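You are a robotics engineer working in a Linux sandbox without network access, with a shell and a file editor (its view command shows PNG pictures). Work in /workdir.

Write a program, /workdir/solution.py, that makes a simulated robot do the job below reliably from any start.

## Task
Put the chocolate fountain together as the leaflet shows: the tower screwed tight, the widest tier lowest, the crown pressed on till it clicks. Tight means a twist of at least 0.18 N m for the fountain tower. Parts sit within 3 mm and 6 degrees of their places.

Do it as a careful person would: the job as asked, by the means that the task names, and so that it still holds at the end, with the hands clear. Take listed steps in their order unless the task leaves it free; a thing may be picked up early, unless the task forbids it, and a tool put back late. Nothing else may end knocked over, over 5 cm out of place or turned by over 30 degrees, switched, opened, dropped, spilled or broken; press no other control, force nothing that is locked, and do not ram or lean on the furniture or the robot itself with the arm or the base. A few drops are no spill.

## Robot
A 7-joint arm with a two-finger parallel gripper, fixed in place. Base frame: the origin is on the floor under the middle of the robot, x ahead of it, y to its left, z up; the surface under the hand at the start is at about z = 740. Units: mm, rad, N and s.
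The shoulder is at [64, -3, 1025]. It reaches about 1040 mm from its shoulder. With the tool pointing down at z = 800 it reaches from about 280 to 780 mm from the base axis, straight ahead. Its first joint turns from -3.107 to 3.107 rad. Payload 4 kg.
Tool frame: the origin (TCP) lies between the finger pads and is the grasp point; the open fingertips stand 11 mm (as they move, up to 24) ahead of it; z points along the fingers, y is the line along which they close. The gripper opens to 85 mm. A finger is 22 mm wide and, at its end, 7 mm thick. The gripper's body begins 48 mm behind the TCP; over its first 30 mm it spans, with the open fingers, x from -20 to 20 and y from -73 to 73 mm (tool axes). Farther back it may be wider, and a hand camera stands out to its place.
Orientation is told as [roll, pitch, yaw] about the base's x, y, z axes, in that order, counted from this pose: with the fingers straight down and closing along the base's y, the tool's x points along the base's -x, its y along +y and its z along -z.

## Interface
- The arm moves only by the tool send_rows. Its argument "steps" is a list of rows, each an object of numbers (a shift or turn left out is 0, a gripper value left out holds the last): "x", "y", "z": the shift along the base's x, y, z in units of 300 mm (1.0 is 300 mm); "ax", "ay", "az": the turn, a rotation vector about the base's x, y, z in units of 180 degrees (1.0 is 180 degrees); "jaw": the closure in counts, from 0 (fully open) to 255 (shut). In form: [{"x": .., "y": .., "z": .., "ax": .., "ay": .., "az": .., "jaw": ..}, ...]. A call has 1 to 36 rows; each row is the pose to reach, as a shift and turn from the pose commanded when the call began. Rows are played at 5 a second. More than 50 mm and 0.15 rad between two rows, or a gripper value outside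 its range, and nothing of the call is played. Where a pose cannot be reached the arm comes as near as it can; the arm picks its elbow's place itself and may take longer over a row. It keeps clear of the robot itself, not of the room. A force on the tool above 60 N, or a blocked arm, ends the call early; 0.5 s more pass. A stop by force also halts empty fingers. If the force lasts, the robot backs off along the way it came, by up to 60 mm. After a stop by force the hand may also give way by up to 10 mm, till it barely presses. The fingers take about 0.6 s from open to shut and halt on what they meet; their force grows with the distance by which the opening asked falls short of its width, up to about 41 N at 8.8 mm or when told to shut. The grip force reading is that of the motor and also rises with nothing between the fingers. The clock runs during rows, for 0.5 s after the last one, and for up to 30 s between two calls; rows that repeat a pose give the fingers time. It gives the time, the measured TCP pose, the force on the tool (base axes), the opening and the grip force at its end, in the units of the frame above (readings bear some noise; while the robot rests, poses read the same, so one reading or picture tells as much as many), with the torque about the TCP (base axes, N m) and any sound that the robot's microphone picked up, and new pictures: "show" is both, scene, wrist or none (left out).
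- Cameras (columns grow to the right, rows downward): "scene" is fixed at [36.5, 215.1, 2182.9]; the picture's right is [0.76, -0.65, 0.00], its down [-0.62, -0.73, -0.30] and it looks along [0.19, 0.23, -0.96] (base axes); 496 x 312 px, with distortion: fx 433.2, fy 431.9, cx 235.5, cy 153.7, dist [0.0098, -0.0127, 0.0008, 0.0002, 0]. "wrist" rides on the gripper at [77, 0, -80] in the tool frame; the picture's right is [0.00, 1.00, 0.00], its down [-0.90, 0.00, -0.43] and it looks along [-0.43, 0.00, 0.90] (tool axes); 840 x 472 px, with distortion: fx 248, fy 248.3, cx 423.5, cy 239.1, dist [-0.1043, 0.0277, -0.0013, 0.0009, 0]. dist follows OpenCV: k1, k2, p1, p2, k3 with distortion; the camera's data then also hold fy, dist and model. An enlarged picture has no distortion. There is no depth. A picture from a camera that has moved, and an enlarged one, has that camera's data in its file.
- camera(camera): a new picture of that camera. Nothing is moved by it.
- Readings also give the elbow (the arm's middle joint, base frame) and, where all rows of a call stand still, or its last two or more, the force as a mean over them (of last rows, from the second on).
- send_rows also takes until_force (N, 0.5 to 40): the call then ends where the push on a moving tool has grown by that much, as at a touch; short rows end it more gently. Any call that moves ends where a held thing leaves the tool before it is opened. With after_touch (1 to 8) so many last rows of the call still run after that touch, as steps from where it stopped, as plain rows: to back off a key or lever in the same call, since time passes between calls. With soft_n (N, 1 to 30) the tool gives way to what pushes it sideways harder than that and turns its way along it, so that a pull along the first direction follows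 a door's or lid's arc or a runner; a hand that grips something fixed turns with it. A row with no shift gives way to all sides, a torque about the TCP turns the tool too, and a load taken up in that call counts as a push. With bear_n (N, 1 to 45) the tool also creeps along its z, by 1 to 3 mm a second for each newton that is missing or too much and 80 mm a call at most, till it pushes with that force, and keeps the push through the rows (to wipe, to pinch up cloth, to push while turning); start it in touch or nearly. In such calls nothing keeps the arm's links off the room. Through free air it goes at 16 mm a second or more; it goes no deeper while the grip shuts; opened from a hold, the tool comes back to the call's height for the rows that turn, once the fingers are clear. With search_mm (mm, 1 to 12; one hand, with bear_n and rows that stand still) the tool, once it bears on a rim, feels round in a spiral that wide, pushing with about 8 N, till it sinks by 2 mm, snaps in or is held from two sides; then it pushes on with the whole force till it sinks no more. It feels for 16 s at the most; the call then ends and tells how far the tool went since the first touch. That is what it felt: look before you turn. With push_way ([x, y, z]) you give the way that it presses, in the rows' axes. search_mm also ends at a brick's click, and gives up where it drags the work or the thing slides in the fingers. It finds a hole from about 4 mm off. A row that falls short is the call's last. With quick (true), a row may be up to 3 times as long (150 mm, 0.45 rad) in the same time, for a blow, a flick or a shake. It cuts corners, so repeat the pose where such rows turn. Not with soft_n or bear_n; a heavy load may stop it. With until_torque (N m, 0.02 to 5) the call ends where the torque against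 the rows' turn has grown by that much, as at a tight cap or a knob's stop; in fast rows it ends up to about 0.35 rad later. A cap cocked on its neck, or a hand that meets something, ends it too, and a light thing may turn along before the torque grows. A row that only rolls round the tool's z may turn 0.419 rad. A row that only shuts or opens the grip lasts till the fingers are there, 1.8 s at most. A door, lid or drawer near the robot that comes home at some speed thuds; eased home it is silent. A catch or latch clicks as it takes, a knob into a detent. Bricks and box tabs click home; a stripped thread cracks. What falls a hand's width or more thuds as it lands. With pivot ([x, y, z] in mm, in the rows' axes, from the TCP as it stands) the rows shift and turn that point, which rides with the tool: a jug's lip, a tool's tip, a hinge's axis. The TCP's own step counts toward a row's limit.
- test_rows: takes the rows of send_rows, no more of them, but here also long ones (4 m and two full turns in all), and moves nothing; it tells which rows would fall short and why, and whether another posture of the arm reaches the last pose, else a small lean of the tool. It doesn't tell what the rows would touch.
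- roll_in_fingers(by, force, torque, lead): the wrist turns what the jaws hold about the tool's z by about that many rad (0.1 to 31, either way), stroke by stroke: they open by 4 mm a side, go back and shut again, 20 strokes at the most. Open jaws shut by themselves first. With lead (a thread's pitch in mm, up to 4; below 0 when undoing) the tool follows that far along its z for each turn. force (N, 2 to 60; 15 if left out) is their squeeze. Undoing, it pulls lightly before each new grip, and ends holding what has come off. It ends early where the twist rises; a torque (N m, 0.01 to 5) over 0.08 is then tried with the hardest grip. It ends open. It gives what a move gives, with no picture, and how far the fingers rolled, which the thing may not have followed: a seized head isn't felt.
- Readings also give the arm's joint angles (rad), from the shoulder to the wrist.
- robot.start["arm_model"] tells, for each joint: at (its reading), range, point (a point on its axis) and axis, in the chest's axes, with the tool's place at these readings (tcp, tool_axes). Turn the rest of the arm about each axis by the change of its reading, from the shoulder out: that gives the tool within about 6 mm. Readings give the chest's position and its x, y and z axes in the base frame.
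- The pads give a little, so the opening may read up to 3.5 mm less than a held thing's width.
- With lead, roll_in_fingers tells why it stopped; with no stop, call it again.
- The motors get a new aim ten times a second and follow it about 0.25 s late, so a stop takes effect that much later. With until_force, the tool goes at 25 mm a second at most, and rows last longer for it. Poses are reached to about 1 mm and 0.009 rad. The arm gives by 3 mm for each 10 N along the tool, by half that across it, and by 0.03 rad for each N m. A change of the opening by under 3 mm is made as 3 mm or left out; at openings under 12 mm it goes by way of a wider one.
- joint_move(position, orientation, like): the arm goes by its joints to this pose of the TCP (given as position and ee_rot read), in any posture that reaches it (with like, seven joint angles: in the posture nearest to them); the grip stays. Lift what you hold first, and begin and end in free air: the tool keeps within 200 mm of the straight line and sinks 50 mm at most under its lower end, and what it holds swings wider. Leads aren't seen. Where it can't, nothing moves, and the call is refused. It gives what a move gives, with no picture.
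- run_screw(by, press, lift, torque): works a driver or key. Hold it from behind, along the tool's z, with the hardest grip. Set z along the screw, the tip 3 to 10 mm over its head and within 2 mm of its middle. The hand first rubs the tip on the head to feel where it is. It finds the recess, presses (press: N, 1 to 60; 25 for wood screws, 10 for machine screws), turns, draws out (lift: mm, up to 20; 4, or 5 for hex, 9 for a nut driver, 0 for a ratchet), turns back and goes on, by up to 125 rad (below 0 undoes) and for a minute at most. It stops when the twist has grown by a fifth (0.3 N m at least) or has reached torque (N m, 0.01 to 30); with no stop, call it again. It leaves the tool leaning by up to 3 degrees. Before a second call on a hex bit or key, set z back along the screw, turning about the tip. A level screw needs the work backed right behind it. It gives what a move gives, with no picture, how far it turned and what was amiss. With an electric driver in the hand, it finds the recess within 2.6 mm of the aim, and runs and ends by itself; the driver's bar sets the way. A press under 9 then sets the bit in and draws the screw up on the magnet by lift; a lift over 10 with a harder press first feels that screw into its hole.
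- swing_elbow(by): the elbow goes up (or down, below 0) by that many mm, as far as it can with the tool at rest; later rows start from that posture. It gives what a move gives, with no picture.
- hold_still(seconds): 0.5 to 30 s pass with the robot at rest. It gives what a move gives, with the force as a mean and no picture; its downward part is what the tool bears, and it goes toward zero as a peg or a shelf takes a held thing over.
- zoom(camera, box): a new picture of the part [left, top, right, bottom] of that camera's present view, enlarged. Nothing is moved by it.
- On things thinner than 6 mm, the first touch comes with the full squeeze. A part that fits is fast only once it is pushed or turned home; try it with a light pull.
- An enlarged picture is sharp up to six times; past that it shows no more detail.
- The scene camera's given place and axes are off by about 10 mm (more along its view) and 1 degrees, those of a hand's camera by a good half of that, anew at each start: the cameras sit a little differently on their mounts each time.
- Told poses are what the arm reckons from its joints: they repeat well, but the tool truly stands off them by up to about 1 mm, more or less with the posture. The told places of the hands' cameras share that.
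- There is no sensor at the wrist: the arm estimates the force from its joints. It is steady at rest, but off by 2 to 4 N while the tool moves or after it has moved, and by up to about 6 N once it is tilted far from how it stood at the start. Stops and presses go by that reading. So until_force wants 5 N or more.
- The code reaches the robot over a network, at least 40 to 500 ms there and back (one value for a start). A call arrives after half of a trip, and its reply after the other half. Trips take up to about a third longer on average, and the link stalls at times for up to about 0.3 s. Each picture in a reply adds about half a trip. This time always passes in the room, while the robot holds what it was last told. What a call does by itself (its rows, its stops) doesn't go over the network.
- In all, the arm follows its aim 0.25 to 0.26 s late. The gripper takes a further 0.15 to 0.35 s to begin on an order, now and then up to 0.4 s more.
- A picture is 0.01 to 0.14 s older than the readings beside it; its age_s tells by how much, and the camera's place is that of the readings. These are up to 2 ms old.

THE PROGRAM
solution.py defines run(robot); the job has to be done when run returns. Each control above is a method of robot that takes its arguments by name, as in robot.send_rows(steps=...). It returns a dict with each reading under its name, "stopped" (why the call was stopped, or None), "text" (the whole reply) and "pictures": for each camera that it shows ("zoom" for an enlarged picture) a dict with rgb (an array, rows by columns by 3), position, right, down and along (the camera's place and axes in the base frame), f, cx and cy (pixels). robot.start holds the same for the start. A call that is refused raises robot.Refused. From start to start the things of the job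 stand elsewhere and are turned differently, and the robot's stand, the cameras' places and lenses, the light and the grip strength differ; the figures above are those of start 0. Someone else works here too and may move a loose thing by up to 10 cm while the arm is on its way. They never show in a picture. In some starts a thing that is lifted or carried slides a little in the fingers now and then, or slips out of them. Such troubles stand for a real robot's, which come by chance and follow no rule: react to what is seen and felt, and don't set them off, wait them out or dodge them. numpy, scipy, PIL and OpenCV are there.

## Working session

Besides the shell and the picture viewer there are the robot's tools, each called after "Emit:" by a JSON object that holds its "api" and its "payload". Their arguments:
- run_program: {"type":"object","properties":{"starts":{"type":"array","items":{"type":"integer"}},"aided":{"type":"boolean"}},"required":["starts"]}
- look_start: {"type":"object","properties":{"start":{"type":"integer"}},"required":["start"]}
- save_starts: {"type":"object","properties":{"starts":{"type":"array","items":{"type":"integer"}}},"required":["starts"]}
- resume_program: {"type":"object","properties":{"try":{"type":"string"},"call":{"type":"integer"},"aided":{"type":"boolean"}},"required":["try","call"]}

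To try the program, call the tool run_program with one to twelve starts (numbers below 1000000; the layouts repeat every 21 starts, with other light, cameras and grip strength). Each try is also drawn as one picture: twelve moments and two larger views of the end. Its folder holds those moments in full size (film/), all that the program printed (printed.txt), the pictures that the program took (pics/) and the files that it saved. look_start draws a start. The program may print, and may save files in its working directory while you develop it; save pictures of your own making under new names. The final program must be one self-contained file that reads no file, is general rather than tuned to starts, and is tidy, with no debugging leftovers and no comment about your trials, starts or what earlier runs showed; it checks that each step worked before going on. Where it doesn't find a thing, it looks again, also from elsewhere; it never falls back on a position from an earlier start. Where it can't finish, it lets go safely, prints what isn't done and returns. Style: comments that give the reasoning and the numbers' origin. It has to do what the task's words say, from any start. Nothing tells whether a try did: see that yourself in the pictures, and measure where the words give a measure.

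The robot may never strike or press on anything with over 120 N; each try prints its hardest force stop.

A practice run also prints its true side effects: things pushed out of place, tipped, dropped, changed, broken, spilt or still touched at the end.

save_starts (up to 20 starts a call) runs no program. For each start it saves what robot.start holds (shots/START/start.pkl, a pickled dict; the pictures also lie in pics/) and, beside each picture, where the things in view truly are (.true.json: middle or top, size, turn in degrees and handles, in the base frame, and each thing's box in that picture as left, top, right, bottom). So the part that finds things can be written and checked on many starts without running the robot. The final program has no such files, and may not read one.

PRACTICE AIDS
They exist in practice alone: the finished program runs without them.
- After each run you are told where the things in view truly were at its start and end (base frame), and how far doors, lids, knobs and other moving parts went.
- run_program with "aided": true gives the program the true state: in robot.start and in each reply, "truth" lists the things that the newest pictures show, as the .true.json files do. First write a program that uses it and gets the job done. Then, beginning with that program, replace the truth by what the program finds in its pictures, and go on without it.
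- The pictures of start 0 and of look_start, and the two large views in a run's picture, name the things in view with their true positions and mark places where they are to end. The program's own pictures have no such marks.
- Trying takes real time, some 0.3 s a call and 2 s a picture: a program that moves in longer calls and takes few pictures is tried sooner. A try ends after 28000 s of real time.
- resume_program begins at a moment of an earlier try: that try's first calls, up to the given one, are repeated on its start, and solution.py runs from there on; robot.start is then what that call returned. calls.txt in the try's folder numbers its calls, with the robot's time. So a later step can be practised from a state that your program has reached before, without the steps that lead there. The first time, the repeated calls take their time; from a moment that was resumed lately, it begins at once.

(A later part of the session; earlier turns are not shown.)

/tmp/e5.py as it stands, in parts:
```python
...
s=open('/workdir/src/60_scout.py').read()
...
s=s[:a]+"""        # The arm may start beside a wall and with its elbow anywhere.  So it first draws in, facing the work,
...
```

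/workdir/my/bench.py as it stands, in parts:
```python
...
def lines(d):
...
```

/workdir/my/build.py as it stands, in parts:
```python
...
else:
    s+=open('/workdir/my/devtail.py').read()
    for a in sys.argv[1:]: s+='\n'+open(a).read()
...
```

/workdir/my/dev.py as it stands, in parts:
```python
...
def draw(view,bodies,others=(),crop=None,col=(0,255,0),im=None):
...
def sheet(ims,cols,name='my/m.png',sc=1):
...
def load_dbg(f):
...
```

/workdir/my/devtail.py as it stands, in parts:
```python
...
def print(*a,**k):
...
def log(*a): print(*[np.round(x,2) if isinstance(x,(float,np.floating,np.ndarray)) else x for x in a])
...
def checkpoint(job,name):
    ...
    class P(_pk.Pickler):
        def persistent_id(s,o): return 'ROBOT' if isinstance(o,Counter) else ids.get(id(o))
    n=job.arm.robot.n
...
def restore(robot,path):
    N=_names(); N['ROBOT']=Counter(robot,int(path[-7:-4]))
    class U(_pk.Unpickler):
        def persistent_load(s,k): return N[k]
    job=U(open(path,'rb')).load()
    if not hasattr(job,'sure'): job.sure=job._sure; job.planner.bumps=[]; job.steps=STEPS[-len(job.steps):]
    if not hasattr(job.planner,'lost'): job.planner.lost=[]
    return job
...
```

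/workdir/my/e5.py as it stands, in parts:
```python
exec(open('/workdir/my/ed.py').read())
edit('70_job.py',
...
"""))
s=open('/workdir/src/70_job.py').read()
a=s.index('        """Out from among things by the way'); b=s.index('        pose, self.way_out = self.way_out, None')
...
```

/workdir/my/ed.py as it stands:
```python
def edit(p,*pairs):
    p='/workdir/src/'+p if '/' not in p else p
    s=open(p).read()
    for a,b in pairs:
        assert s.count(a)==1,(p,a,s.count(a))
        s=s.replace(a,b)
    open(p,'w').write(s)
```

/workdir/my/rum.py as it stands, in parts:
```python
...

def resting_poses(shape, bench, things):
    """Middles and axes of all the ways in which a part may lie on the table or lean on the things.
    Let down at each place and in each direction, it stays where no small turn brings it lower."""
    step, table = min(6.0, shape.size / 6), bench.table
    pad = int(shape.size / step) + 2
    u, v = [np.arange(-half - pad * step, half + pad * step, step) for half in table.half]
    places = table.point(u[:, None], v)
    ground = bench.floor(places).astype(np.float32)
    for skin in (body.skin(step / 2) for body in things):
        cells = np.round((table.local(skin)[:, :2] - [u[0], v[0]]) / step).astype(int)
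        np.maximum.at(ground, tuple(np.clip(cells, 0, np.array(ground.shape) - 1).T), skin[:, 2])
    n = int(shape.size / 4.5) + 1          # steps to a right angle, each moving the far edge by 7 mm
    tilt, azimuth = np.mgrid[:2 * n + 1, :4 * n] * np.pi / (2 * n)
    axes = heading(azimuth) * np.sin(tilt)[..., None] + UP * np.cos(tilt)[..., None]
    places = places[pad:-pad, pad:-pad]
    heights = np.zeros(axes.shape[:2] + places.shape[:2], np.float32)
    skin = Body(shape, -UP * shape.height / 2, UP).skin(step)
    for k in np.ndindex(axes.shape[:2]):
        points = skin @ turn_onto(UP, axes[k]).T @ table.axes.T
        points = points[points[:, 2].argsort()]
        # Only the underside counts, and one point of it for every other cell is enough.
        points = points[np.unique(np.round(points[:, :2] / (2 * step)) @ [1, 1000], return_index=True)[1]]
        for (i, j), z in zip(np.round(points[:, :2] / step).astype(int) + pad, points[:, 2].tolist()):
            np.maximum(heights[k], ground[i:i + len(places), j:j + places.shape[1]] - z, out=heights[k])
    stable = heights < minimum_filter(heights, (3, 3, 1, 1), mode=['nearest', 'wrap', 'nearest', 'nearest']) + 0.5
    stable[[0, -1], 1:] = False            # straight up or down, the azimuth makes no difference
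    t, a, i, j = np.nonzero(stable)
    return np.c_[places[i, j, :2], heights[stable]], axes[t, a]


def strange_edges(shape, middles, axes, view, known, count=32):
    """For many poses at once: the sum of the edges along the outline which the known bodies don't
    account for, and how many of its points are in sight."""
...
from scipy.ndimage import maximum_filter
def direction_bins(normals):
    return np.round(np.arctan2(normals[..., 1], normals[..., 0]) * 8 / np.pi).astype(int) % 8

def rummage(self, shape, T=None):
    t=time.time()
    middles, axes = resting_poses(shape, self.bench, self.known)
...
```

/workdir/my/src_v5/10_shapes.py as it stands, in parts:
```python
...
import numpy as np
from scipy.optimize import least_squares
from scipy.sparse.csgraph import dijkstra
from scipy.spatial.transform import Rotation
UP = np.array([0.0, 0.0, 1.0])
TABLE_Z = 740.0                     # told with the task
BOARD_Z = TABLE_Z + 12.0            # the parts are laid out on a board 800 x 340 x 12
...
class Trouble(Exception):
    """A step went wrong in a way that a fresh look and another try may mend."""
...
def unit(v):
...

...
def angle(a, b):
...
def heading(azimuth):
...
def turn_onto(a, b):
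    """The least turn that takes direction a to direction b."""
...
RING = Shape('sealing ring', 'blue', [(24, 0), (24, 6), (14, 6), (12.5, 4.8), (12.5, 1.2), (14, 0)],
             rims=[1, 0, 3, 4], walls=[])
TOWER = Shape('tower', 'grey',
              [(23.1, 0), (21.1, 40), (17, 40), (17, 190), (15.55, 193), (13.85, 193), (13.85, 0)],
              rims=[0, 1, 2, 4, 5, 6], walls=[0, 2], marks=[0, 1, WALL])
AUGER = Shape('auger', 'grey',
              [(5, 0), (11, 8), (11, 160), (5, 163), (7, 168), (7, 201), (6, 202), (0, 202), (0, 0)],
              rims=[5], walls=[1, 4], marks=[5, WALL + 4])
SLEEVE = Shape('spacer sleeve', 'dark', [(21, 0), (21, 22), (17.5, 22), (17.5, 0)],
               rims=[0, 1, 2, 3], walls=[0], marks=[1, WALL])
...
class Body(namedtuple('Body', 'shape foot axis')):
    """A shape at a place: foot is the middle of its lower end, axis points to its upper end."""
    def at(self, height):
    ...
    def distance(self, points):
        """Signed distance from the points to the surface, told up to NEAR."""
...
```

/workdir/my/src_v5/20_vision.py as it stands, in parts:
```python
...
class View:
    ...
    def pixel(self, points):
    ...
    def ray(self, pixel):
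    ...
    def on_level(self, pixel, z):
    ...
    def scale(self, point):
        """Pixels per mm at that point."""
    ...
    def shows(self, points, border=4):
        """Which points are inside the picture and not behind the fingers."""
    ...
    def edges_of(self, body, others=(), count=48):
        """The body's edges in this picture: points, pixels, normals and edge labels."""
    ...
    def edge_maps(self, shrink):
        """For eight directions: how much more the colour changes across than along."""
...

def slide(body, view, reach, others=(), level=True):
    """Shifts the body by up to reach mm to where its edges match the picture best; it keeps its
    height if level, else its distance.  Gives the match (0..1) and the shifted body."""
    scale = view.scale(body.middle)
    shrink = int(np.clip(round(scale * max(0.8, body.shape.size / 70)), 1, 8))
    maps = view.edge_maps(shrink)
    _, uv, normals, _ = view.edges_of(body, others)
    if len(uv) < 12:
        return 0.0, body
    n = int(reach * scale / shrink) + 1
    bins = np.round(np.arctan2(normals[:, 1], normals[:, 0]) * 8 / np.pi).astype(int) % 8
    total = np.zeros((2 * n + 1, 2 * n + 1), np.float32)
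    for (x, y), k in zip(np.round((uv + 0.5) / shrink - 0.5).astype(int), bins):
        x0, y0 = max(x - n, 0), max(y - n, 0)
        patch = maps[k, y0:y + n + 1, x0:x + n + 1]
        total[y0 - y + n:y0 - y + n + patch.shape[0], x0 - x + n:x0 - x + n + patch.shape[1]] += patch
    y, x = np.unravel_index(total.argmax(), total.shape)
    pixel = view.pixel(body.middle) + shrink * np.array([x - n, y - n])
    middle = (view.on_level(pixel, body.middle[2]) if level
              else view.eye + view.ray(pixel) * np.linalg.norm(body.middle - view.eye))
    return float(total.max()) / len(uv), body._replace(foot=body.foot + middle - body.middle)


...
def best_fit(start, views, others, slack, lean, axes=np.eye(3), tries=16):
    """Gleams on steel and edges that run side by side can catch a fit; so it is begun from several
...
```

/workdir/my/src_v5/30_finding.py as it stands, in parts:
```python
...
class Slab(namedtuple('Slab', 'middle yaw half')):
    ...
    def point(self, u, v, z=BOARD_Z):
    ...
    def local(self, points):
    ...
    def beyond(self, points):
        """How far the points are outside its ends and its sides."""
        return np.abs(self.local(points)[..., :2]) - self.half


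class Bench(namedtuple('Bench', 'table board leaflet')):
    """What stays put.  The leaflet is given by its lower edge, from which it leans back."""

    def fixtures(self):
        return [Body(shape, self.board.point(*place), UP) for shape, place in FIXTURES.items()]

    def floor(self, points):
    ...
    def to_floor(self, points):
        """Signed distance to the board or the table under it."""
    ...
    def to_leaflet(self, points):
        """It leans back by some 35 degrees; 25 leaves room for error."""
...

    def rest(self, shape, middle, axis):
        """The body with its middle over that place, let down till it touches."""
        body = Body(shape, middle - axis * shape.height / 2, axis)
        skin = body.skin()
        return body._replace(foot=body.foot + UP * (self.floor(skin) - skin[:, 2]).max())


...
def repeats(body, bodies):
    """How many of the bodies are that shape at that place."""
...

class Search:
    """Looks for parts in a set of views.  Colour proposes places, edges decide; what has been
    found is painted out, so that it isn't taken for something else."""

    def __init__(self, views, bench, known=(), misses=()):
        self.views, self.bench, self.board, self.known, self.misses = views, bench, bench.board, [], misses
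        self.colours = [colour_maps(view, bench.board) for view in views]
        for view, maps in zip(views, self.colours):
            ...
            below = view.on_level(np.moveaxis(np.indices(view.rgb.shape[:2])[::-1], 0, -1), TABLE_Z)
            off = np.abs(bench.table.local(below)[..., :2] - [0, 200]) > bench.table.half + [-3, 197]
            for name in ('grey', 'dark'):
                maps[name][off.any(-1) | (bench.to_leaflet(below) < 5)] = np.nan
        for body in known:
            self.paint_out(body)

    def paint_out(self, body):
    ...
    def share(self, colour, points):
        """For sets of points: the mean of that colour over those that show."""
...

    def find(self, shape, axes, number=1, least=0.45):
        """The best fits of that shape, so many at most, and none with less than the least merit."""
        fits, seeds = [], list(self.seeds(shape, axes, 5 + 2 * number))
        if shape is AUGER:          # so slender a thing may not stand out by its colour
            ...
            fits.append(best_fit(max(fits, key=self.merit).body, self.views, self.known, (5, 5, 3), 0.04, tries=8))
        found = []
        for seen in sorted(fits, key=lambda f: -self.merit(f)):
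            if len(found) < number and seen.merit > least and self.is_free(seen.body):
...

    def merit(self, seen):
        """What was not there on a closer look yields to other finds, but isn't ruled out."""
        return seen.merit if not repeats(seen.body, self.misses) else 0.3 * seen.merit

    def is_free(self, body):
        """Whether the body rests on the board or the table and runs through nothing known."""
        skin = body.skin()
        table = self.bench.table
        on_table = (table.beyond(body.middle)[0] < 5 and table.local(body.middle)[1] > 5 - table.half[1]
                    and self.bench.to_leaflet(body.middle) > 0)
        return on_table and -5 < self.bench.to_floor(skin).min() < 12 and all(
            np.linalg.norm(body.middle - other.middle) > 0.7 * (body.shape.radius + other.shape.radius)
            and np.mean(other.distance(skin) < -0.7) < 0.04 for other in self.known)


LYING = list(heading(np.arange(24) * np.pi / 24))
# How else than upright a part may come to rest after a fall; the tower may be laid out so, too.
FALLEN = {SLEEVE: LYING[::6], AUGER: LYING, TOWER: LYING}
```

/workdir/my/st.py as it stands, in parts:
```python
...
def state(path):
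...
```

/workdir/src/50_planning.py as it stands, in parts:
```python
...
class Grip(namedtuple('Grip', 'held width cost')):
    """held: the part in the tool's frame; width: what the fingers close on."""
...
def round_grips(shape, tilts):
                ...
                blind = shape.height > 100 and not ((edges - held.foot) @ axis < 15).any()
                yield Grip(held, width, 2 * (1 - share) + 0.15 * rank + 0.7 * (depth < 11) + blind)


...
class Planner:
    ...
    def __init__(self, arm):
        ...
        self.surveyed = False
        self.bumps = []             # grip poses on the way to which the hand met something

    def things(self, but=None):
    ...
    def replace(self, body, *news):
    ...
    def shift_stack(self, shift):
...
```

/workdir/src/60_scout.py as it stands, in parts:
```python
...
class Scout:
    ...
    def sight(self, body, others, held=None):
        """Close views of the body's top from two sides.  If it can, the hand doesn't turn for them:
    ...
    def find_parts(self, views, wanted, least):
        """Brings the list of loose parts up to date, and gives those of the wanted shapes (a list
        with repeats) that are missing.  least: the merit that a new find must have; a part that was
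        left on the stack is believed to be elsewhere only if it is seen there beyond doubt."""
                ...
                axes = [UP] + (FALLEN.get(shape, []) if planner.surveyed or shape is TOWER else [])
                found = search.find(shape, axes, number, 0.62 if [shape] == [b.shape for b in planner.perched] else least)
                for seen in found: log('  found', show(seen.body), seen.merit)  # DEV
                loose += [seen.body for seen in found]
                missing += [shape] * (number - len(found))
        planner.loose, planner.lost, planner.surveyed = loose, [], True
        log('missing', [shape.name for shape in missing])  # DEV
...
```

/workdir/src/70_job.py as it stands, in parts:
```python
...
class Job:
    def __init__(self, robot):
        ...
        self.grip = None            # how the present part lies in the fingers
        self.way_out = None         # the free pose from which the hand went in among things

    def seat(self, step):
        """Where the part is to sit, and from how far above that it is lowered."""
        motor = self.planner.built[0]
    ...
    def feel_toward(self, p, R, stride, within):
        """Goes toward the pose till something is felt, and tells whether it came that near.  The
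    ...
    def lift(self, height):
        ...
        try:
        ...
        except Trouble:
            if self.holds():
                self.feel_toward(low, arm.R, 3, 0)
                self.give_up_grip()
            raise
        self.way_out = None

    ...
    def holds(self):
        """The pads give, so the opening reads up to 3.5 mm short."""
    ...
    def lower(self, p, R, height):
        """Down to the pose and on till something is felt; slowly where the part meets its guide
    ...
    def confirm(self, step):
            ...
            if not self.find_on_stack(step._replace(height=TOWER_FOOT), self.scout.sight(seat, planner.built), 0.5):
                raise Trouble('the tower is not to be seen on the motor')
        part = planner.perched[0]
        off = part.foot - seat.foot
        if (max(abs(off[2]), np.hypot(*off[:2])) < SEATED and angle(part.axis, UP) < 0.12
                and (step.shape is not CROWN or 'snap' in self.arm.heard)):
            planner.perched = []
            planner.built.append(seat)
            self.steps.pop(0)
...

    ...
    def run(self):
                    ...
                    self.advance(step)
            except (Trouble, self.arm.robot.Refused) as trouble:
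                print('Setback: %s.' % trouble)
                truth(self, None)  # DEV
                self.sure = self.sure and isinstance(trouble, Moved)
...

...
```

```bash
cd /workdir && cat > /tmp/e6.py <<'EOF'
exec(open('/workdir/my/ed.py').read())
edit('/workdir/src/10_shapes.py',
("from scipy.optimize import least_squares\n","from scipy.ndimage import maximum_filter, minimum_filter\nfrom scipy.optimize import least_squares\n"))
edit('/workdir/src/20_vision.py',
("""def slide(body, view, reach""","""def direction_bins(normals):
    return np.round(np.arctan2(normals[..., 1], normals[..., 0]) * 8 / np.pi).astype(int) % 8


def slide(body, view, reach"""),
("""    bins = np.round(np.arctan2(normals[:, 1], normals[:, 0]) * 8 / np.pi).astype(int) % 8
""",""),
(".astype(int), bins):",".astype(int), direction_bins(normals)):"))
edit('/workdir/src/30_finding.py',
("""        return np.abs(self.local(points)[..., :2]) - self.half

""","""        return np.abs(self.local(points)[..., :2]) - self.half

    def outline(self, z):
        \"\"\"Points along its edges at that height, and their tangents.\"\"\"
        corners = self.point(*(self.half * [(-1, -1), (1, -1), (1, 1), (-1, 1), (-1, -1)]).T, z)
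        points = np.linspace(corners[:-1], corners[1:], 400)
        return points.reshape(-1, 3), unit(np.gradient(points, axis=0)).reshape(-1, 3)

"""),
("""class Search:
""",'''def resting_poses(shape, bench, things):
    """Middles and axes of all the ways in which a part may lie on the table or lean on the things.
    Let down at each place and in each direction, it stays where no small turn brings it lower."""
    step, table = min(7.0, shape.size / 6), bench.table
    pad = int(shape.size / step) + 2
    u, v = [np.arange(-half - pad * step, half + pad * step, step) for half in table.half]
    places = table.point(u[:, None], v)
    ground = (4 * bench.floor(places)).astype(np.int16)         # heights in quarters of a mm, to save memory
    for skin in (body.skin(step / 2) for body in things):
        cells = np.round((table.local(skin)[:, :2] - [u[0], v[0]]) / step).astype(int)
        np.maximum.at(ground, tuple(np.clip(cells, 0, np.array(ground.shape) - 1).T), (4 * skin[:, 2]).astype(np.int16))
    n = int(shape.size / 4.5) + 1          # steps to a right angle, each moving the far edge by 7 mm
    tilt, azimuth = np.mgrid[:n + 1 if shape in (RING, SLEEVE) else 2 * n + 1, :4 * n] * np.pi / (2 * n)
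    axes = heading(azimuth) * np.sin(tilt)[..., None] + UP * np.cos(tilt)[..., None]
    places = places[pad:-pad, pad:-pad]
    heights = np.zeros(axes.shape[:2] + places.shape[:2], np.int16)
    skin = Body(shape, -UP * shape.height / 2, UP).skin(step)
    for k in np.ndindex(axes.shape[:2]):
        points = skin @ turn_onto(UP, axes[k]).T @ table.axes.T
        points = points[points[:, 2].argsort()]
        # Only the underside counts, and one point of it for every other cell is enough.
        points = points[np.unique(np.round(points[:, :2] / (2 * step)) @ [1, 1000], return_index=True)[1]]
        for i, j, z in np.round(points * [1 / step, 1 / step, 4] + [pad, pad, 0]).astype(int).tolist():
            np.maximum(heights[k], ground[i:i + len(places), j:j + places.shape[1]] - z, out=heights[k])
    stable = heights < minimum_filter(heights, (3, 3, 1, 1), mode=['nearest', 'wrap', 'nearest', 'nearest']) + 2
    stable[np.abs(axes[:, 0, 2]) > 0.9999, 1:] = False       # straight up or down, the azimuth makes no difference
    t, a, i, j = np.nonzero(stable)
    return np.c_[places[i, j, :2], heights[stable] / 4], axes[t, a]


class Search:
'''),
("""    def merit(self, seen):
""",'''    def strange_edges(self, view, shrink):
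        """The view's edge maps without the edges of what is known, and how far each of their pixels sees."""
        maps = view.edge_maps(shrink)
        explained, depth = np.zeros(maps.shape, bool), np.full(maps.shape[1:], np.inf, np.float32)
        last = np.array(depth.shape[::-1]) - 1
        for points, tangents, *_ in ([body.outline(view.eye, 400) for body in self.known]
                                     + [self.board.outline(BOARD_Z), self.bench.table.outline(TABLE_Z)]):
            uv = view.pixel(points)
            x, y = np.clip(uv / shrink, 0, last).astype(int).T
            explained[(direction_bins(view.pixel(points + tangents) - uv) + 4) % 8, y, x] = True
        for skin in (body.skin(2.5) for body in self.known):
            x, y = np.clip(view.pixel(skin) / shrink, 0, last).astype(int).T
            np.minimum.at(depth, (y, x), np.linalg.norm(skin - view.eye, axis=1))
        pixels = shrink * np.moveaxis(np.indices(depth.shape)[::-1], 0, -1).reshape(-1, 2)
        depth[~view.shows(view.eye + 300 * view.ray(pixels), 2 * shrink).reshape(depth.shape)] = 0
        explained = maximum_filter(explained, 3, mode=['wrap', 'nearest', 'nearest'])
        return maximum_filter(maps * ~explained, (1, 3, 3)), depth

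    def support(self, shape, middles, axes, view, count=32):
        """For many poses at once: the strange edges along the outline, and the share of it that is in sight."""
        shrink = int(np.clip(round(view.scale(middles.mean(0)) * min(3.0, shape.size / 12)), 1, 8))
        maps, depth = self.strange_edges(view, shrink)
        # The outline depends only on the angle from which the axis is seen.
        body, outlines, sums = Body(shape, -UP * shape.height / 2, UP), [], []
        for a in np.linspace(0.01, np.pi - 0.01, 25):
            points, tangents, _ = body.outline(450 * np.array([np.sin(a), 0, np.cos(a)]))
            some = np.linspace(0, len(points) - 1, count).astype(int)
            outlines.append(np.vstack([points[some], points[some] + tangents[some]]))
        outlines = np.float32(outlines)
        for k in range(0, len(axes), 4000):
            middle, axis = (np.float32(x @ view.axes.T) for x in (middles[k:k + 4000] - view.eye, axes[k:k + 4000]))
            aspect = np.arccos(np.clip(-(axis * unit(middle)).sum(1), -1, 1))
            side = np.float32(unit(np.cross(middle, axis)))
            frame = np.stack([np.cross(side, axis), side, axis], 1)
            c = middle[:, None] + outlines[np.round(aspect * 24 / np.pi).astype(int)] @ frame
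            uv = np.float32(view.f) * c[..., :2] / np.maximum(c[..., 2:], 1) + np.float32(view.centre)
            x, y = np.clip(uv[:, :count] / shrink, 0, np.array(depth.shape[::-1]) - 1).astype(int).transpose(2, 0, 1)
            seen = np.linalg.norm(c[:, :count], axis=-1) < depth[y, x] + 8
            edges = maps[(direction_bins(uv[:, count:] - uv[:, :count]) + 4) % 8, y, x]
            sums.append(np.c_[(edges * seen).mean(1), seen.mean(1)])
        return np.vstack(sums)

    def rummage(self, shape):
        """A part that has fallen may lie any way and against anything.  So all its resting poses
        are held against the edges that nothing else accounts for, and the best are fitted."""
        middles, axes = resting_poses(shape, self.bench, self.known)
        log('  rummage', shape.name, len(axes))  # DEV
        sums, fits = np.zeros((len(axes), 2)), []
        for view in self.views:
            sums += self.support(shape, middles, axes, view)
            hopeful = sums[:, 0] >= min(0.25, np.median(sums[:, 0] / (sums[:, 1] + 1e-3))) * (sums[:, 1] - 0.2)
            hopeful |= len(axes) < 20000
            middles, axes, sums = middles[hopeful], axes[hopeful], sums[hopeful]
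        merit = sums[:, 0] / (sums[:, 1] + 1)
        self.cands = middles, axes, merit.copy()  # DEV
        for _ in range(10):
            i = merit.argmax()
            body = Body(shape, middles[i] - axes[i] * shape.height / 2, axes[i])
            self.last = merit[i]  # DEV
            merit[(np.linalg.norm(middles - middles[i], axis=1) < 15) & (axes @ axes[i] > 0.95)] = 0
            views = sorted(self.views, key=lambda view: -len(view.edges_of(body, self.known)[0]))[:4]
            fits.append(best_fit(body, views, self.known, (5, 5, 5), 0.1, tries=4))
            self.scores = getattr(self, 'scores', []) + [self.last]  # DEV
        return fits

    def merit(self, seen):
'''))
EOF
python3 /tmp/e6.py; cat > my/rb.py <<'EOF'
# rummage bench: rb.py RUN_start[:round] ...   uses the first full survey after the last drop
exec(open('/workdir/my/bench.py').read())
def case(d):
    L=lines(d); k=max(i for i,l in enumerate(L) if l.startswith('LANDED')); m=re.match(r'LANDED (.*?) \[(.*?)\] .* tilt (\d+)',L[k]); T=(np.array(eval(m[2])),int(m[3])); sh=SHAPES[m[1]]
    P=[]
    for l in L[k:]:
        m=re.search(r'dbg (\d+) survey',l)
        if m: P.append(m[1])
        m=re.match(r'== checkpoint (\d+)',l)
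        if m and P: return sh,T,P,int(m[1])
if __name__=='__main__':
  for a in sys.argv[1:]:
    d,_,r=a.partition(':'); sh,T,P,n=case(d); p=P[int(r or -1)]
    V,B,_=load_dbg('/workdir/runs/%s/dbg/%s_survey.pkl'%(d,p)); pl=state('%s/state_%03d.pkl'%(d,n)).planner
    known=[b for b in B if not (b.shape is sh and np.linalg.norm(b.middle-T[0])<20)]+pl.bench.fixtures()[2:]
    S=Search(V,pl.bench,known); t=time.time(); F=S.rummage(sh); M,A,me=S.cands
    dd=np.linalg.norm(M-T[0],axis=1); e=np.abs(np.degrees(np.arccos(A[:,2]))-T[1]); ok=(dd<12)&(e<15)
    print(d,sh.name,T,len(V),'views %.0fs'%(time.time()-t),len(M),'true cand', 'none' if not ok.any() else '%.2f rank %d'%(me[ok].max(),(me>me[ok].max()).sum()))
    print('   ',' | '.join('%.2f>%.2f t%.0f E%.0f'%(s,f.merit,np.degrees(angle(f.body.axis,UP)),np.linalg.norm(f.body.middle-T[0])) for s,f in sorted(zip(S.scores,F),key=lambda x:-x[1].merit)[:6]))
    f=max(F,key=lambda f:f.merit); sheet([draw(v,[f.body],known) for v in V],3,'my/r_%s.png'%d,0.6)
EOF
(python3 my/rb.py 032_start21:0 032_start25:0 032_start26:0 032_start30:0 > /tmp/r1.txt 2>&1 &  python3 my/rb.py 032_start22:0 032_start31:0 032_start32:0 > /tmp/r2.txt 2>&1; wait); cat /tmp/r1.txt /tmp/r2.txt
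```

```text
  rummage sealing ring 670059
032_start21 sealing ring (array([274., 556., 852.]), 22) 4 views 16s 346446 true cand 0.46 rank 0
    0.46>0.86 t22 E1 | 0.38>0.86 t22 E1 | 0.41>0.65 t18 E1 | 0.42>0.55 t90 E181 | 0.39>0.53 t93 E153 | 0.40>0.52 t90 E177
  rummage bowl 1449514
032_start25 bowl (array([304., 283., 812.]), 43) 4 views 30s 963415 true cand 0.38 rank 0
    0.38>0.72 t43 E1 | 0.35>0.53 t61 E464 | 0.34>0.40 t98 E405 | 0.35>0.40 t108 E356 | 0.37>0.37 t100 E384 | 0.36>0.29 t109 E346
  rummage tower 1947238
032_start26 tower (array([193., 460., 888.]), 74) 4 views 35s 1324805 true cand 0.41 rank 0
    0.41>0.76 t75 E1 | 0.33>0.41 t88 E317 | 0.33>0.39 t87 E296 | 0.33>0.35 t92 E290 | 0.33>0.34 t91 E288 | 0.39>0.30 t102 E3
  rummage narrowest tier 508395
032_start30 narrowest tier (array([665.,   6., 784.]), 33) 4 views 15s 306348 true cand 0.36 rank 377
    0.43>0.57 t117 E272 | 0.42>0.54 t117 E300 | 0.42>0.53 t117 E281 | 0.44>0.51 t121 E261 | 0.43>0.49 t121 E252 | 0.41>0.49 t121 E231
  rummage sealing ring 669240
032_start22 sealing ring (array([242., 508., 844.]), 0) 4 views 16s 351245 true cand 0.44 rank 0
    0.43>0.89 t0 E2 | 0.43>0.88 t1 E2 | 0.44>0.79 t2 E1 | 0.38>0.52 t88 E315 | 0.40>0.47 t76 E233 | 0.38>0.46 t80 E198
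  rummage bowl 1459806
032_start31 bowl (array([216., 594., 817.]), 53) 4 views 28s 952349 true cand 0.37 rank 1
    0.37>0.78 t52 E0 | 0.34>0.66 t62 E477 | 0.34>0.56 t60 E487 | 0.36>0.54 t60 E486 | 0.34>0.42 t60 E476 | 0.37>0.42 t126 E41
  rummage auger 1974652
Traceback (most recent call last):
  File "/workdir/my/rb.py", line 16, in <module>
    S=Search(V,pl.bench,known); t=time.time(); F=S.rummage(sh); M,A,me=S.cands
                                                 ~~~~~~~~~^^^^
  File "/workdir/src/30_finding.py", line 355, in rummage
    sums += self.support(shape, middles, axes, view)
            ~~~~~~~~~~~~^^^^^^^^^^^^^^^^^^^^^^^^^^^^
  File "/workdir/src/30_finding.py", line 333, in support
    outlines.append(np.vstack([points[some], points[some] + tangents[some]]))
                               ~~~~~~^^^^^^
IndexError: index 0 is out of bounds for axis 0 with size 0
```

```bash
cd /workdir && python3 - <<'EOF'
exec(open('/workdir/my/ed.py').read())
edit('/workdir/src/30_finding.py',("np.linspace(0.01, np.pi - 0.01, 25)","np.linspace(0.06, np.pi - 0.06, 25)"))
EOF
python3 - <<'EOF'
exec(open('/workdir/my/dev.py').read())
for a in (0.01,0.06,0.13,0.26,np.pi-.26,np.pi-0.13,np.pi-0.06):
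    print(a,len(Body(AUGER,-UP*101,UP).outline(450*np.array([np.sin(a),0,np.cos(a)]))[0]))
EOF
```

```text
0.01 24
0.06 76
0.13 76
0.26 76
2.8815926535897933 55
3.0115926535897932 44
3.081592653589793 44
```

View /workdir/my/r_032_start30.png

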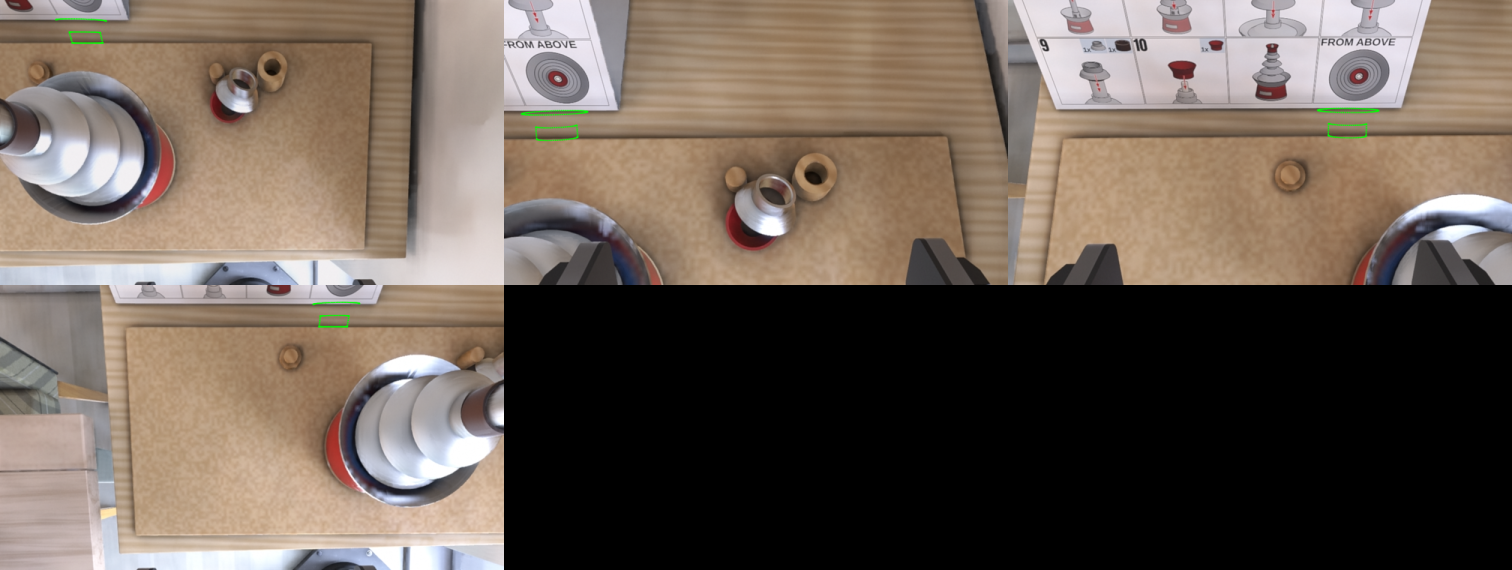

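```bash
cd /workdir && python3 - <<'EOF'
exec(open('/workdir/my/ed.py').read())
edit('/workdir/src/30_finding.py',
("""        pixels = shrink * np.moveaxis(np.indices(depth.shape)[::-1], 0, -1).reshape(-1, 2)
        depth[~view.shows(view.eye + 300 * view.ray(pixels), 2 * shrink).reshape(depth.shape)] = 0
""","""        below = view.on_level(shrink * np.moveaxis(np.indices(depth.shape)[::-1], 0, -1), TABLE_Z)
        depth[self.bench.off_table(below, 14) | ~view.shows(below.reshape(-1, 3), 2 * shrink).reshape(depth.shape)] = 0
"""),
("""            off = np.abs(bench.table.local(below)[..., :2] - [0, 200]) > bench.table.half + [-3, 197]
            for name in ('grey', 'dark'):
                maps[name][off.any(-1) | (bench.to_leaflet(below) < 5)] = np.nan
""","""            off = bench.off_table(below, 4)
            maps['grey'][off] = maps['dark'][off] = np.nan
"""),
("""    def rest(self, shape""","""    def off_table(self, points, margin):
        \"\"\"Which points are not on the bare table top by that margin, but on the leaflet or past an edge.\"\"\"
        u, v, _ = np.moveaxis(self.table.local(points), -1, 0)
        inside = np.minimum(self.table.half[0] - np.abs(u), self.table.half[1] + 200 - np.abs(v - 200))
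        return np.minimum(inside, self.to_leaflet(points)) < margin

    def rest(self, shape"""),
("""            hopeful = sums[:, 0] >= min(0.25, np.median(sums[:, 0] / (sums[:, 1] + 1e-3))) * (sums[:, 1] - 0.2)
            hopeful |= len(axes) < 20000
""","""            hopeful = sums[:, 0] >= 0.3 * (sums[:, 1] - 0.25)       # true poses have a mean edge of 0.4 and more
"""),
("""        for view in self.views:
            sums += self.support(shape, middles, axes, view)
""","""        for view in self.views:
            sums += self.support(shape, middles, axes, view)
"""),
("view.scale(middles.mean(0))","view.scale(self.board.point(0, 0))"),
("""        return np.vstack(sums)
""","""        return np.vstack(sums)
"""))
s=open('/workdir/my/rb.py').read()
s=s.replace("'%.2f>%.2f t%.0f E%.0f'%(s,f.merit,","'%.2f>%.2f c%.2f t%.0f E%.0f'%(s,f.merit,S.share(sh.colour,f.body.skin()[None,:3000])[0],")
open('/workdir/my/rb.py','w').write(s)
EOF
(python3 my/rb.py 032_start21:0 032_start25:0 032_start26:0 032_start30:0 > /tmp/r1.txt 2>&1 &  python3 my/rb.py 032_start22:0 032_start31:0 032_start32:0 032_start30:-1 > /tmp/r2.txt 2>&1; wait); cat /tmp/r1.txt /tmp/r2.txt
```

```text
  rummage sealing ring 670059
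032_start21 sealing ring (array([274., 556., 852.]), 22) 4 views 14s 176338 true cand 0.46 rank 0
    0.46>0.86 c0.00 t22 E1 | 0.38>0.86 c0.00 t22 E1 | 0.41>0.65 c0.00 t18 E1 | 0.42>0.55 c0.00 t90 E181 | 0.35>0.54 c0.00 t93 E153 | 0.39>0.53 c0.00 t93 E153
  rummage bowl 1449514
032_start25 bowl (array([304., 283., 812.]), 43) 4 views 26s 432516 true cand 0.37 rank 0
    0.37>0.72 c0.78 t43 E1 | 0.31>0.49 c0.00 t62 E282 | 0.29>0.37 c0.02 t61 E230 | 0.28>0.36 c0.13 t102 E295 | 0.27>0.36 c0.14 t102 E295 | 0.27>0.35 c0.13 t99 E299
  rummage tower 1947238
032_start26 tower (array([193., 460., 888.]), 74) 4 views 30s 608722 true cand 0.40 rank 0
    0.40>0.76 c0.55 t75 E1 | 0.29>0.34 c0.53 t105 E5 | 0.40>0.33 c0.59 t102 E4 | 0.29>0.29 c0.55 t88 E28 | 0.30>0.28 c0.52 t80 E18 | 0.32>0.28 c0.65 t92 E5
  rummage narrowest tier 508395
032_start30 narrowest tier (array([665.,   6., 784.]), 33) 4 views 11s 153532 true cand 0.36 rank 4
    0.34>0.75 c0.27 t33 E2 | 0.36>0.52 c0.41 t46 E7 | 0.37>0.48 c0.35 t110 E22 | 0.34>0.40 c0.24 t3 E23 | 0.35>0.35 c0.34 t127 E22 | 0.35>0.34 c0.24 t176 E13
  rummage sealing ring 669240
032_start22 sealing ring (array([242., 508., 844.]), 0) 4 views 13s 190548 true cand 0.44 rank 0
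    0.41>0.89 c0.00 t0 E2 | 0.43>0.88 c0.00 t1 E2 | 0.44>0.88 c0.00 t1 E2 | 0.40>0.47 c0.00 t76 E233 | 0.39>0.46 c0.00 t80 E198 | 0.40>0.45 c0.00 t75 E216
  rummage bowl 1459806
032_start31 bowl (array([216., 594., 817.]), 53) 4 views 24s 496905 true cand 0.36 rank 1
    0.36>0.78 c0.63 t52 E0 | 0.30>0.50 c0.51 t128 E41 | 0.37>0.42 c0.52 t126 E41 | 0.30>0.35 c0.06 t113 E284 | 0.30>0.33 c0.31 t64 E91 | 0.29>0.31 c0.00 t94 E346
  rummage auger 1974652
032_start32 auger (array([417., 291., 763.]), 90) 4 views 28s 616824 true cand 0.31 rank 350
    0.33>0.53 c0.01 t101 E248 | 0.35>0.52 c0.01 t86 E254 | 0.33>0.44 c0.02 t94 E216 | 0.33>0.41 c0.02 t84 E233 | 0.33>0.40 c0.02 t89 E245 | 0.34>0.37 c0.02 t94 E208
  rummage narrowest tier 507427
032_start30 narrowest tier (array([665.,   6., 784.]), 33) 11 views 18s 100852 true cand 0.49 rank 0
    0.49>0.81 c0.34 t34 E3 | 0.42>0.80 c0.34 t34 E2 | 0.46>0.72 c0.33 t35 E3 | 0.42>0.49 c0.35 t22 E11 | 0.42>0.39 c0.31 t119 E20 | 0.39>0.38 c0.34 t130 E9
```

```bash
cd /workdir && python3 - <<'EOF'
exec(open('/workdir/my/ed.py').read())
s=open('/workdir/src/30_finding.py').read()
a=s.index("        found = []\n        for seen in sorted(fits"); b=s.index("    def strange_edges")
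s=s[:a]+'''        # Wood grain and the like match by up to 0.55 where any pose will do.
        found = self.keep([seen for seen in fits if self.merit(seen) > 0.58], number, self.stands_apart)
        if thorough and len(found) < number:
            odd = [seen for seen in self.rummage(shape) if self.merit(seen) > least + 0.13]
            found += self.keep(odd, number - len(found), self.is_free)
        return found + self.keep([seen for seen in fits if seen.merit > least], number - len(found), self.stands_apart)

    def keep(self, fits, number, possible):
        """The best of the possible fits, so many at most; they are known from then on."""
        found = []
        for seen in sorted(fits, key=lambda f: -self.merit(f)):
            if len(found) < number and possible(seen.body):
                sunk = max(-self.bench.to_floor(seen.body.skin()).min(), 0)
                found.append(seen._replace(body=seen.body._replace(foot=seen.body.foot + sunk * UP)))
                self.paint_out(found[-1].body)
        return found

'''+s[b:]
a=s.index("    def is_free"); b=s.index("\n\nLYING")
s=s[:a]+'''    def is_free(self, body):
        """Whether the body is over the table and runs through nothing known."""
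        skin, table = body.skin(), self.bench.table
        on_table = (table.beyond(body.middle)[0] < 5 and table.local(body.middle)[1] > 5 - table.half[1]
                    and self.bench.to_leaflet(body.middle) > 0)
        return on_table and self.bench.to_floor(skin).min() > -5 and all(
            np.mean(other.distance(skin) < -1.5) < 0.06 and np.linalg.norm(body.middle - other.middle) > 10
            for other in self.known)

    def stands_apart(self, body):
        """Whether it also rests on the board or the table, and is not nested in anything."""
        skin = body.skin()
        return self.is_free(body) and self.bench.to_floor(skin).min() < 12 and all(
            np.linalg.norm(body.middle - other.middle) > 0.7 * (body.shape.radius + other.shape.radius)
            and np.mean(other.distance(skin) < -0.7) < 0.04 for other in self.known)
'''+s[b:]
open('/workdir/src/30_finding.py','w').write(s)
edit('/workdir/src/30_finding.py',
("""    def find(self, shape, axes, number=1, least=0.45):
        \"\"\"The best fits of that shape, so many at most, and none with less than the least merit.\"\"\"
""","""    def find(self, shape, axes, number=1, least=0.45, thorough=False):
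        \"\"\"The best fits of that shape, so many at most, and none with less than the least merit.
        It is looked for with those axes and then, if thorough, in any pose at all.\"\"\"
"""))
edit('/workdir/src/60_scout.py',
("""                found = search.find(shape, axes, number, 0.62 if [shape] == [b.shape for b in planner.perched] else least)
""","""                perched = any(body.shape is shape for body in planner.perched)
                found = search.find(shape, axes, number, 0.62 if perched else least, planner.surveyed and not perched)
"""),
("""                missing += [shape] * (number - len(found))
""","""                missing += [shape] * (number - sum(not repeats(seen.body, self.misses) for seen in found))
"""),
("""with repeats) that are missing.  least""","""with repeats) that are missing or in doubt.  least"""))
edit('/workdir/src/70_job.py',
("""                raise Trouble('the tower is not to be seen on the motor')
        part = planner.perched[0]
""","""                raise Trouble('the tower is not to be seen on the motor')
            # The motor may have slid a little under the twist, and the tower shows where to.
            tower = planner.perched[0]
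            planner.shift_stack(tower.foot - seat.foot)
            planner.perched, seat = [tower], seat._replace(foot=np.r_[tower.foot[:2], seat.foot[2]])
        part = planner.perched[0]
"""),
("""            if self.holds():
                self.feel_toward(low, arm.R, 3, 0)
""","""            if self.holds():
                planner.bumps.append((low, arm.R))
                self.feel_toward(low, arm.R, 3, 0)
"""))
edit('/workdir/src/50_planning.py',
("""                yield Grip(held, width, 2 * (1 - share) + 0.15 * rank + 0.7 * (depth < 11) + blind)
""","""                # A long part that is held over 15 mm from its centre of mass may swivel in a weak grip.
                lever = max(abs(height - 0.44 * shape.height) - 15, 0) / 20 * (shape is TOWER)
                yield Grip(held, width, 2 * (1 - share) + 0.15 * rank + 0.7 * (depth < 11) + blind + lever)
"""),
("# grip poses on the way to which the hand met something","# grip poses that failed: the hand met something, or the part swivelled"))
EOF
grep -n "is_free" my/*.py | head; sed -n 1,60p my/bench.py
```

```text
my/t13.py:15:        print('  ',(place-T)[:2],np.degrees(np.arctan2(axis[1],axis[0])).round(),[('%.2f'%t[0],'%.2f'%f.match,(f.body.middle-T).round(),np.degrees(np.arctan2(f.body.axis[1],f.body.axis[0])).round().item(),S.is_free(f.body)) for t,f in zip(tries,fs)])
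# the finder on all saved surveys of a run: bench.py RUN [starts]
exec(open('/workdir/my/st.py').read())
import re,json
ORDER=[BOWL,RING,CROWN]+TIERS+[AUGER,TOWER,SLEEVE]
def truths(d,s):
    T=[]
    for k in ('scene','wrist'): T+=[(t['name'],np.array(t['centre']),t['tilt']) for t in json.load(open(f'/workdir/shots/{s%21}/pics/000_{k}.true.json'))['things']]
    for l in lines(d):
        m=re.match(r'  TRUTH (.*?) \[(.*?)\] .* tilt (\d+)',l)
        if m: T.append((m[1],np.array(eval(m[2])),int(m[3])))
    return [(SHAPES[n],c,t) for n,c,t in T if n in SHAPES]
def lines(d):
    f='/workdir/runs/%s/log.txt'%d
    return open(f if os.path.exists(f) else f[:-7]+'printed.txt').read().splitlines()
def cases(d):
    """(pkl, following state) of each survey round"""
    out=[];pend=[]
    for l in lines(d):
        m=re.search(r'dbg (\d+) survey',l)
        if m: pend.append(m[1])
        m=re.match(r'== checkpoint (\d+)',l)
        if m: out+=[(p,int(m[1])) for p in pend]; pend=[]
    return out
def setup(d,p,n,cache={}):
    V,B,_=load_dbg('/workdir/runs/%s/dbg/%s_survey.pkl'%(d,p)); job=state('%s/state_%03d.pkl'%(d,n)); pl=job.planner
    if d not in cache:
        board=find_board(V,pl.bench.table); cache[d]=pl.bench._replace(board=board)
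    return V,cache[d],pl.built,[st.shape for st in job.steps]
def report(S,F,wanted,T):
    out=[]
    for sh in ORDER:
        c=[f for f in F if f.body.shape is sh]; nm=sh.name.replace(' tier','').split()[-1]
        out+=[nm+' MISSING']*(wanted.count(sh)-len(c))
        for f in c:
            e=min([np.linalg.norm(f.body.middle-c) for s,c,t in T if s is sh]+[999])
            out.append('%s %.2f'%(nm,S.merit(f))+(' E%.0f'%e if e>5 else '')+(' az%.0f'%np.degrees(np.arctan2(f.body.axis[1],f.body.axis[0])) if sh is TOWER else ''))
    return ', '.join(out)
if __name__=='__main__' and len(sys.argv)>1 and sys.argv[0].endswith('bench.py'):
    for a in sys.argv[2:]:
        s=int(a.split(':')[0]); d='%s_start%d'%(sys.argv[1],s); T=truths(d,s); C=cases(d)
        setup(d,*C[0])
        for p,n in C:
            if ':' in a and p not in a.split(':')[1].split(',') or ':' not in a and p!=C[0][0]: continue
            V,bench,built,wanted=setup(d,p,n); t=time.time()
            S=Search(V,bench,built+bench.fixtures()[:2]); F=[]
            for sh in ORDER:
                if sh in wanted: F+=S.find(sh,[UP]+FALLEN.get(sh,[]),wanted.count(sh))
            print(s,p,len(V),'%.0fs'%(time.time()-t),report(S,F,wanted,T),flush=True)
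            sheet([draw(v,S.known) for v in V],2 if len(V)<5 else 3,'my/b_%d_%s.png'%(s,p),1 if len(V)<5 else 0.66)
```

```bash
cd /workdir && python3 - <<'EOF'
exec(open('/workdir/my/ed.py').read())
edit('/workdir/src/70_job.py',
("""        self.way_out = None         # the free pose from which the hand went in among things
""","""        self.way_out = None         # the free pose from which the hand went in among things
        # A picture that shows nothing usable may upset the sums; that is a setback like any other.
        self.mishaps = Trouble, robot.Refused, ValueError, IndexError, cv2.error
"""),
("""            except (Trouble, self.arm.robot.Refused) as trouble:
                print('Setback: %s.' % trouble)
""","""            except self.mishaps as trouble:
                print('Setback: %s.' % trouble)
                if not isinstance(trouble, Trouble): import traceback; print('Could not', traceback.format_exc())  # DEV
"""),
("""            except (Trouble, self.arm.robot.Refused) as trouble:
                print('Could""","""            except self.mishaps as trouble:
                print('Could"""))
s=open('/workdir/my/devtail.py').read()
s=s.replace("    if not hasattr(job.planner,'lost')","    job.mishaps=Trouble,robot.Refused,ValueError,IndexError,cv2.error\n    if not hasattr(job.arm,'slipped'): job.arm.slipped=False\n    if not hasattr(job.planner,'lost')")
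s=s.replace("return 'ROBOT' if isinstance(o,Counter) else ids.get(id(o))","return 'ROBOT' if isinstance(o,Counter) or o is job.mishaps else ids.get(id(o))")
open('/workdir/my/devtail.py','w').write(s)
s=open('/workdir/my/st.py').read()
s=s.replace("    if not hasattr(job.planner,'lost')","    if not hasattr(job.arm,'slipped'): job.arm.slipped=False\n    if not hasattr(job.planner,'lost')")
open('/workdir/my/st.py','w').write(s)
EOF
python3 my/bench.py 031 1 2 3 2>&1 | cut -c1-250; python3 my/build.py
```

```text
1 001 4 21s bowl 0.83, ring 0.76, crown 0.61, widest 0.73, wide 0.81, narrow 0.73, narrowest 0.66, auger 0.79, tower 0.77 az-63, sleeve 0.68, sleeve 0.65, sleeve 0.62
2 001 4 21s bowl 0.81, ring 0.84, crown 0.66, widest 0.82, wide 0.80, narrow 0.84, narrowest 0.87, auger 0.56 E583, tower 0.79 az-176, sleeve 0.62, sleeve 0.62, sleeve 0.60
3 001 4 20s bowl 0.81, ring 0.77, crown 0.75, widest 0.74, wide 0.75, narrow 0.69, narrowest 0.61, auger 0.78, tower 0.77 az-157, sleeve 0.68, sleeve 0.59, sleeve 0.57
2083 lines
```

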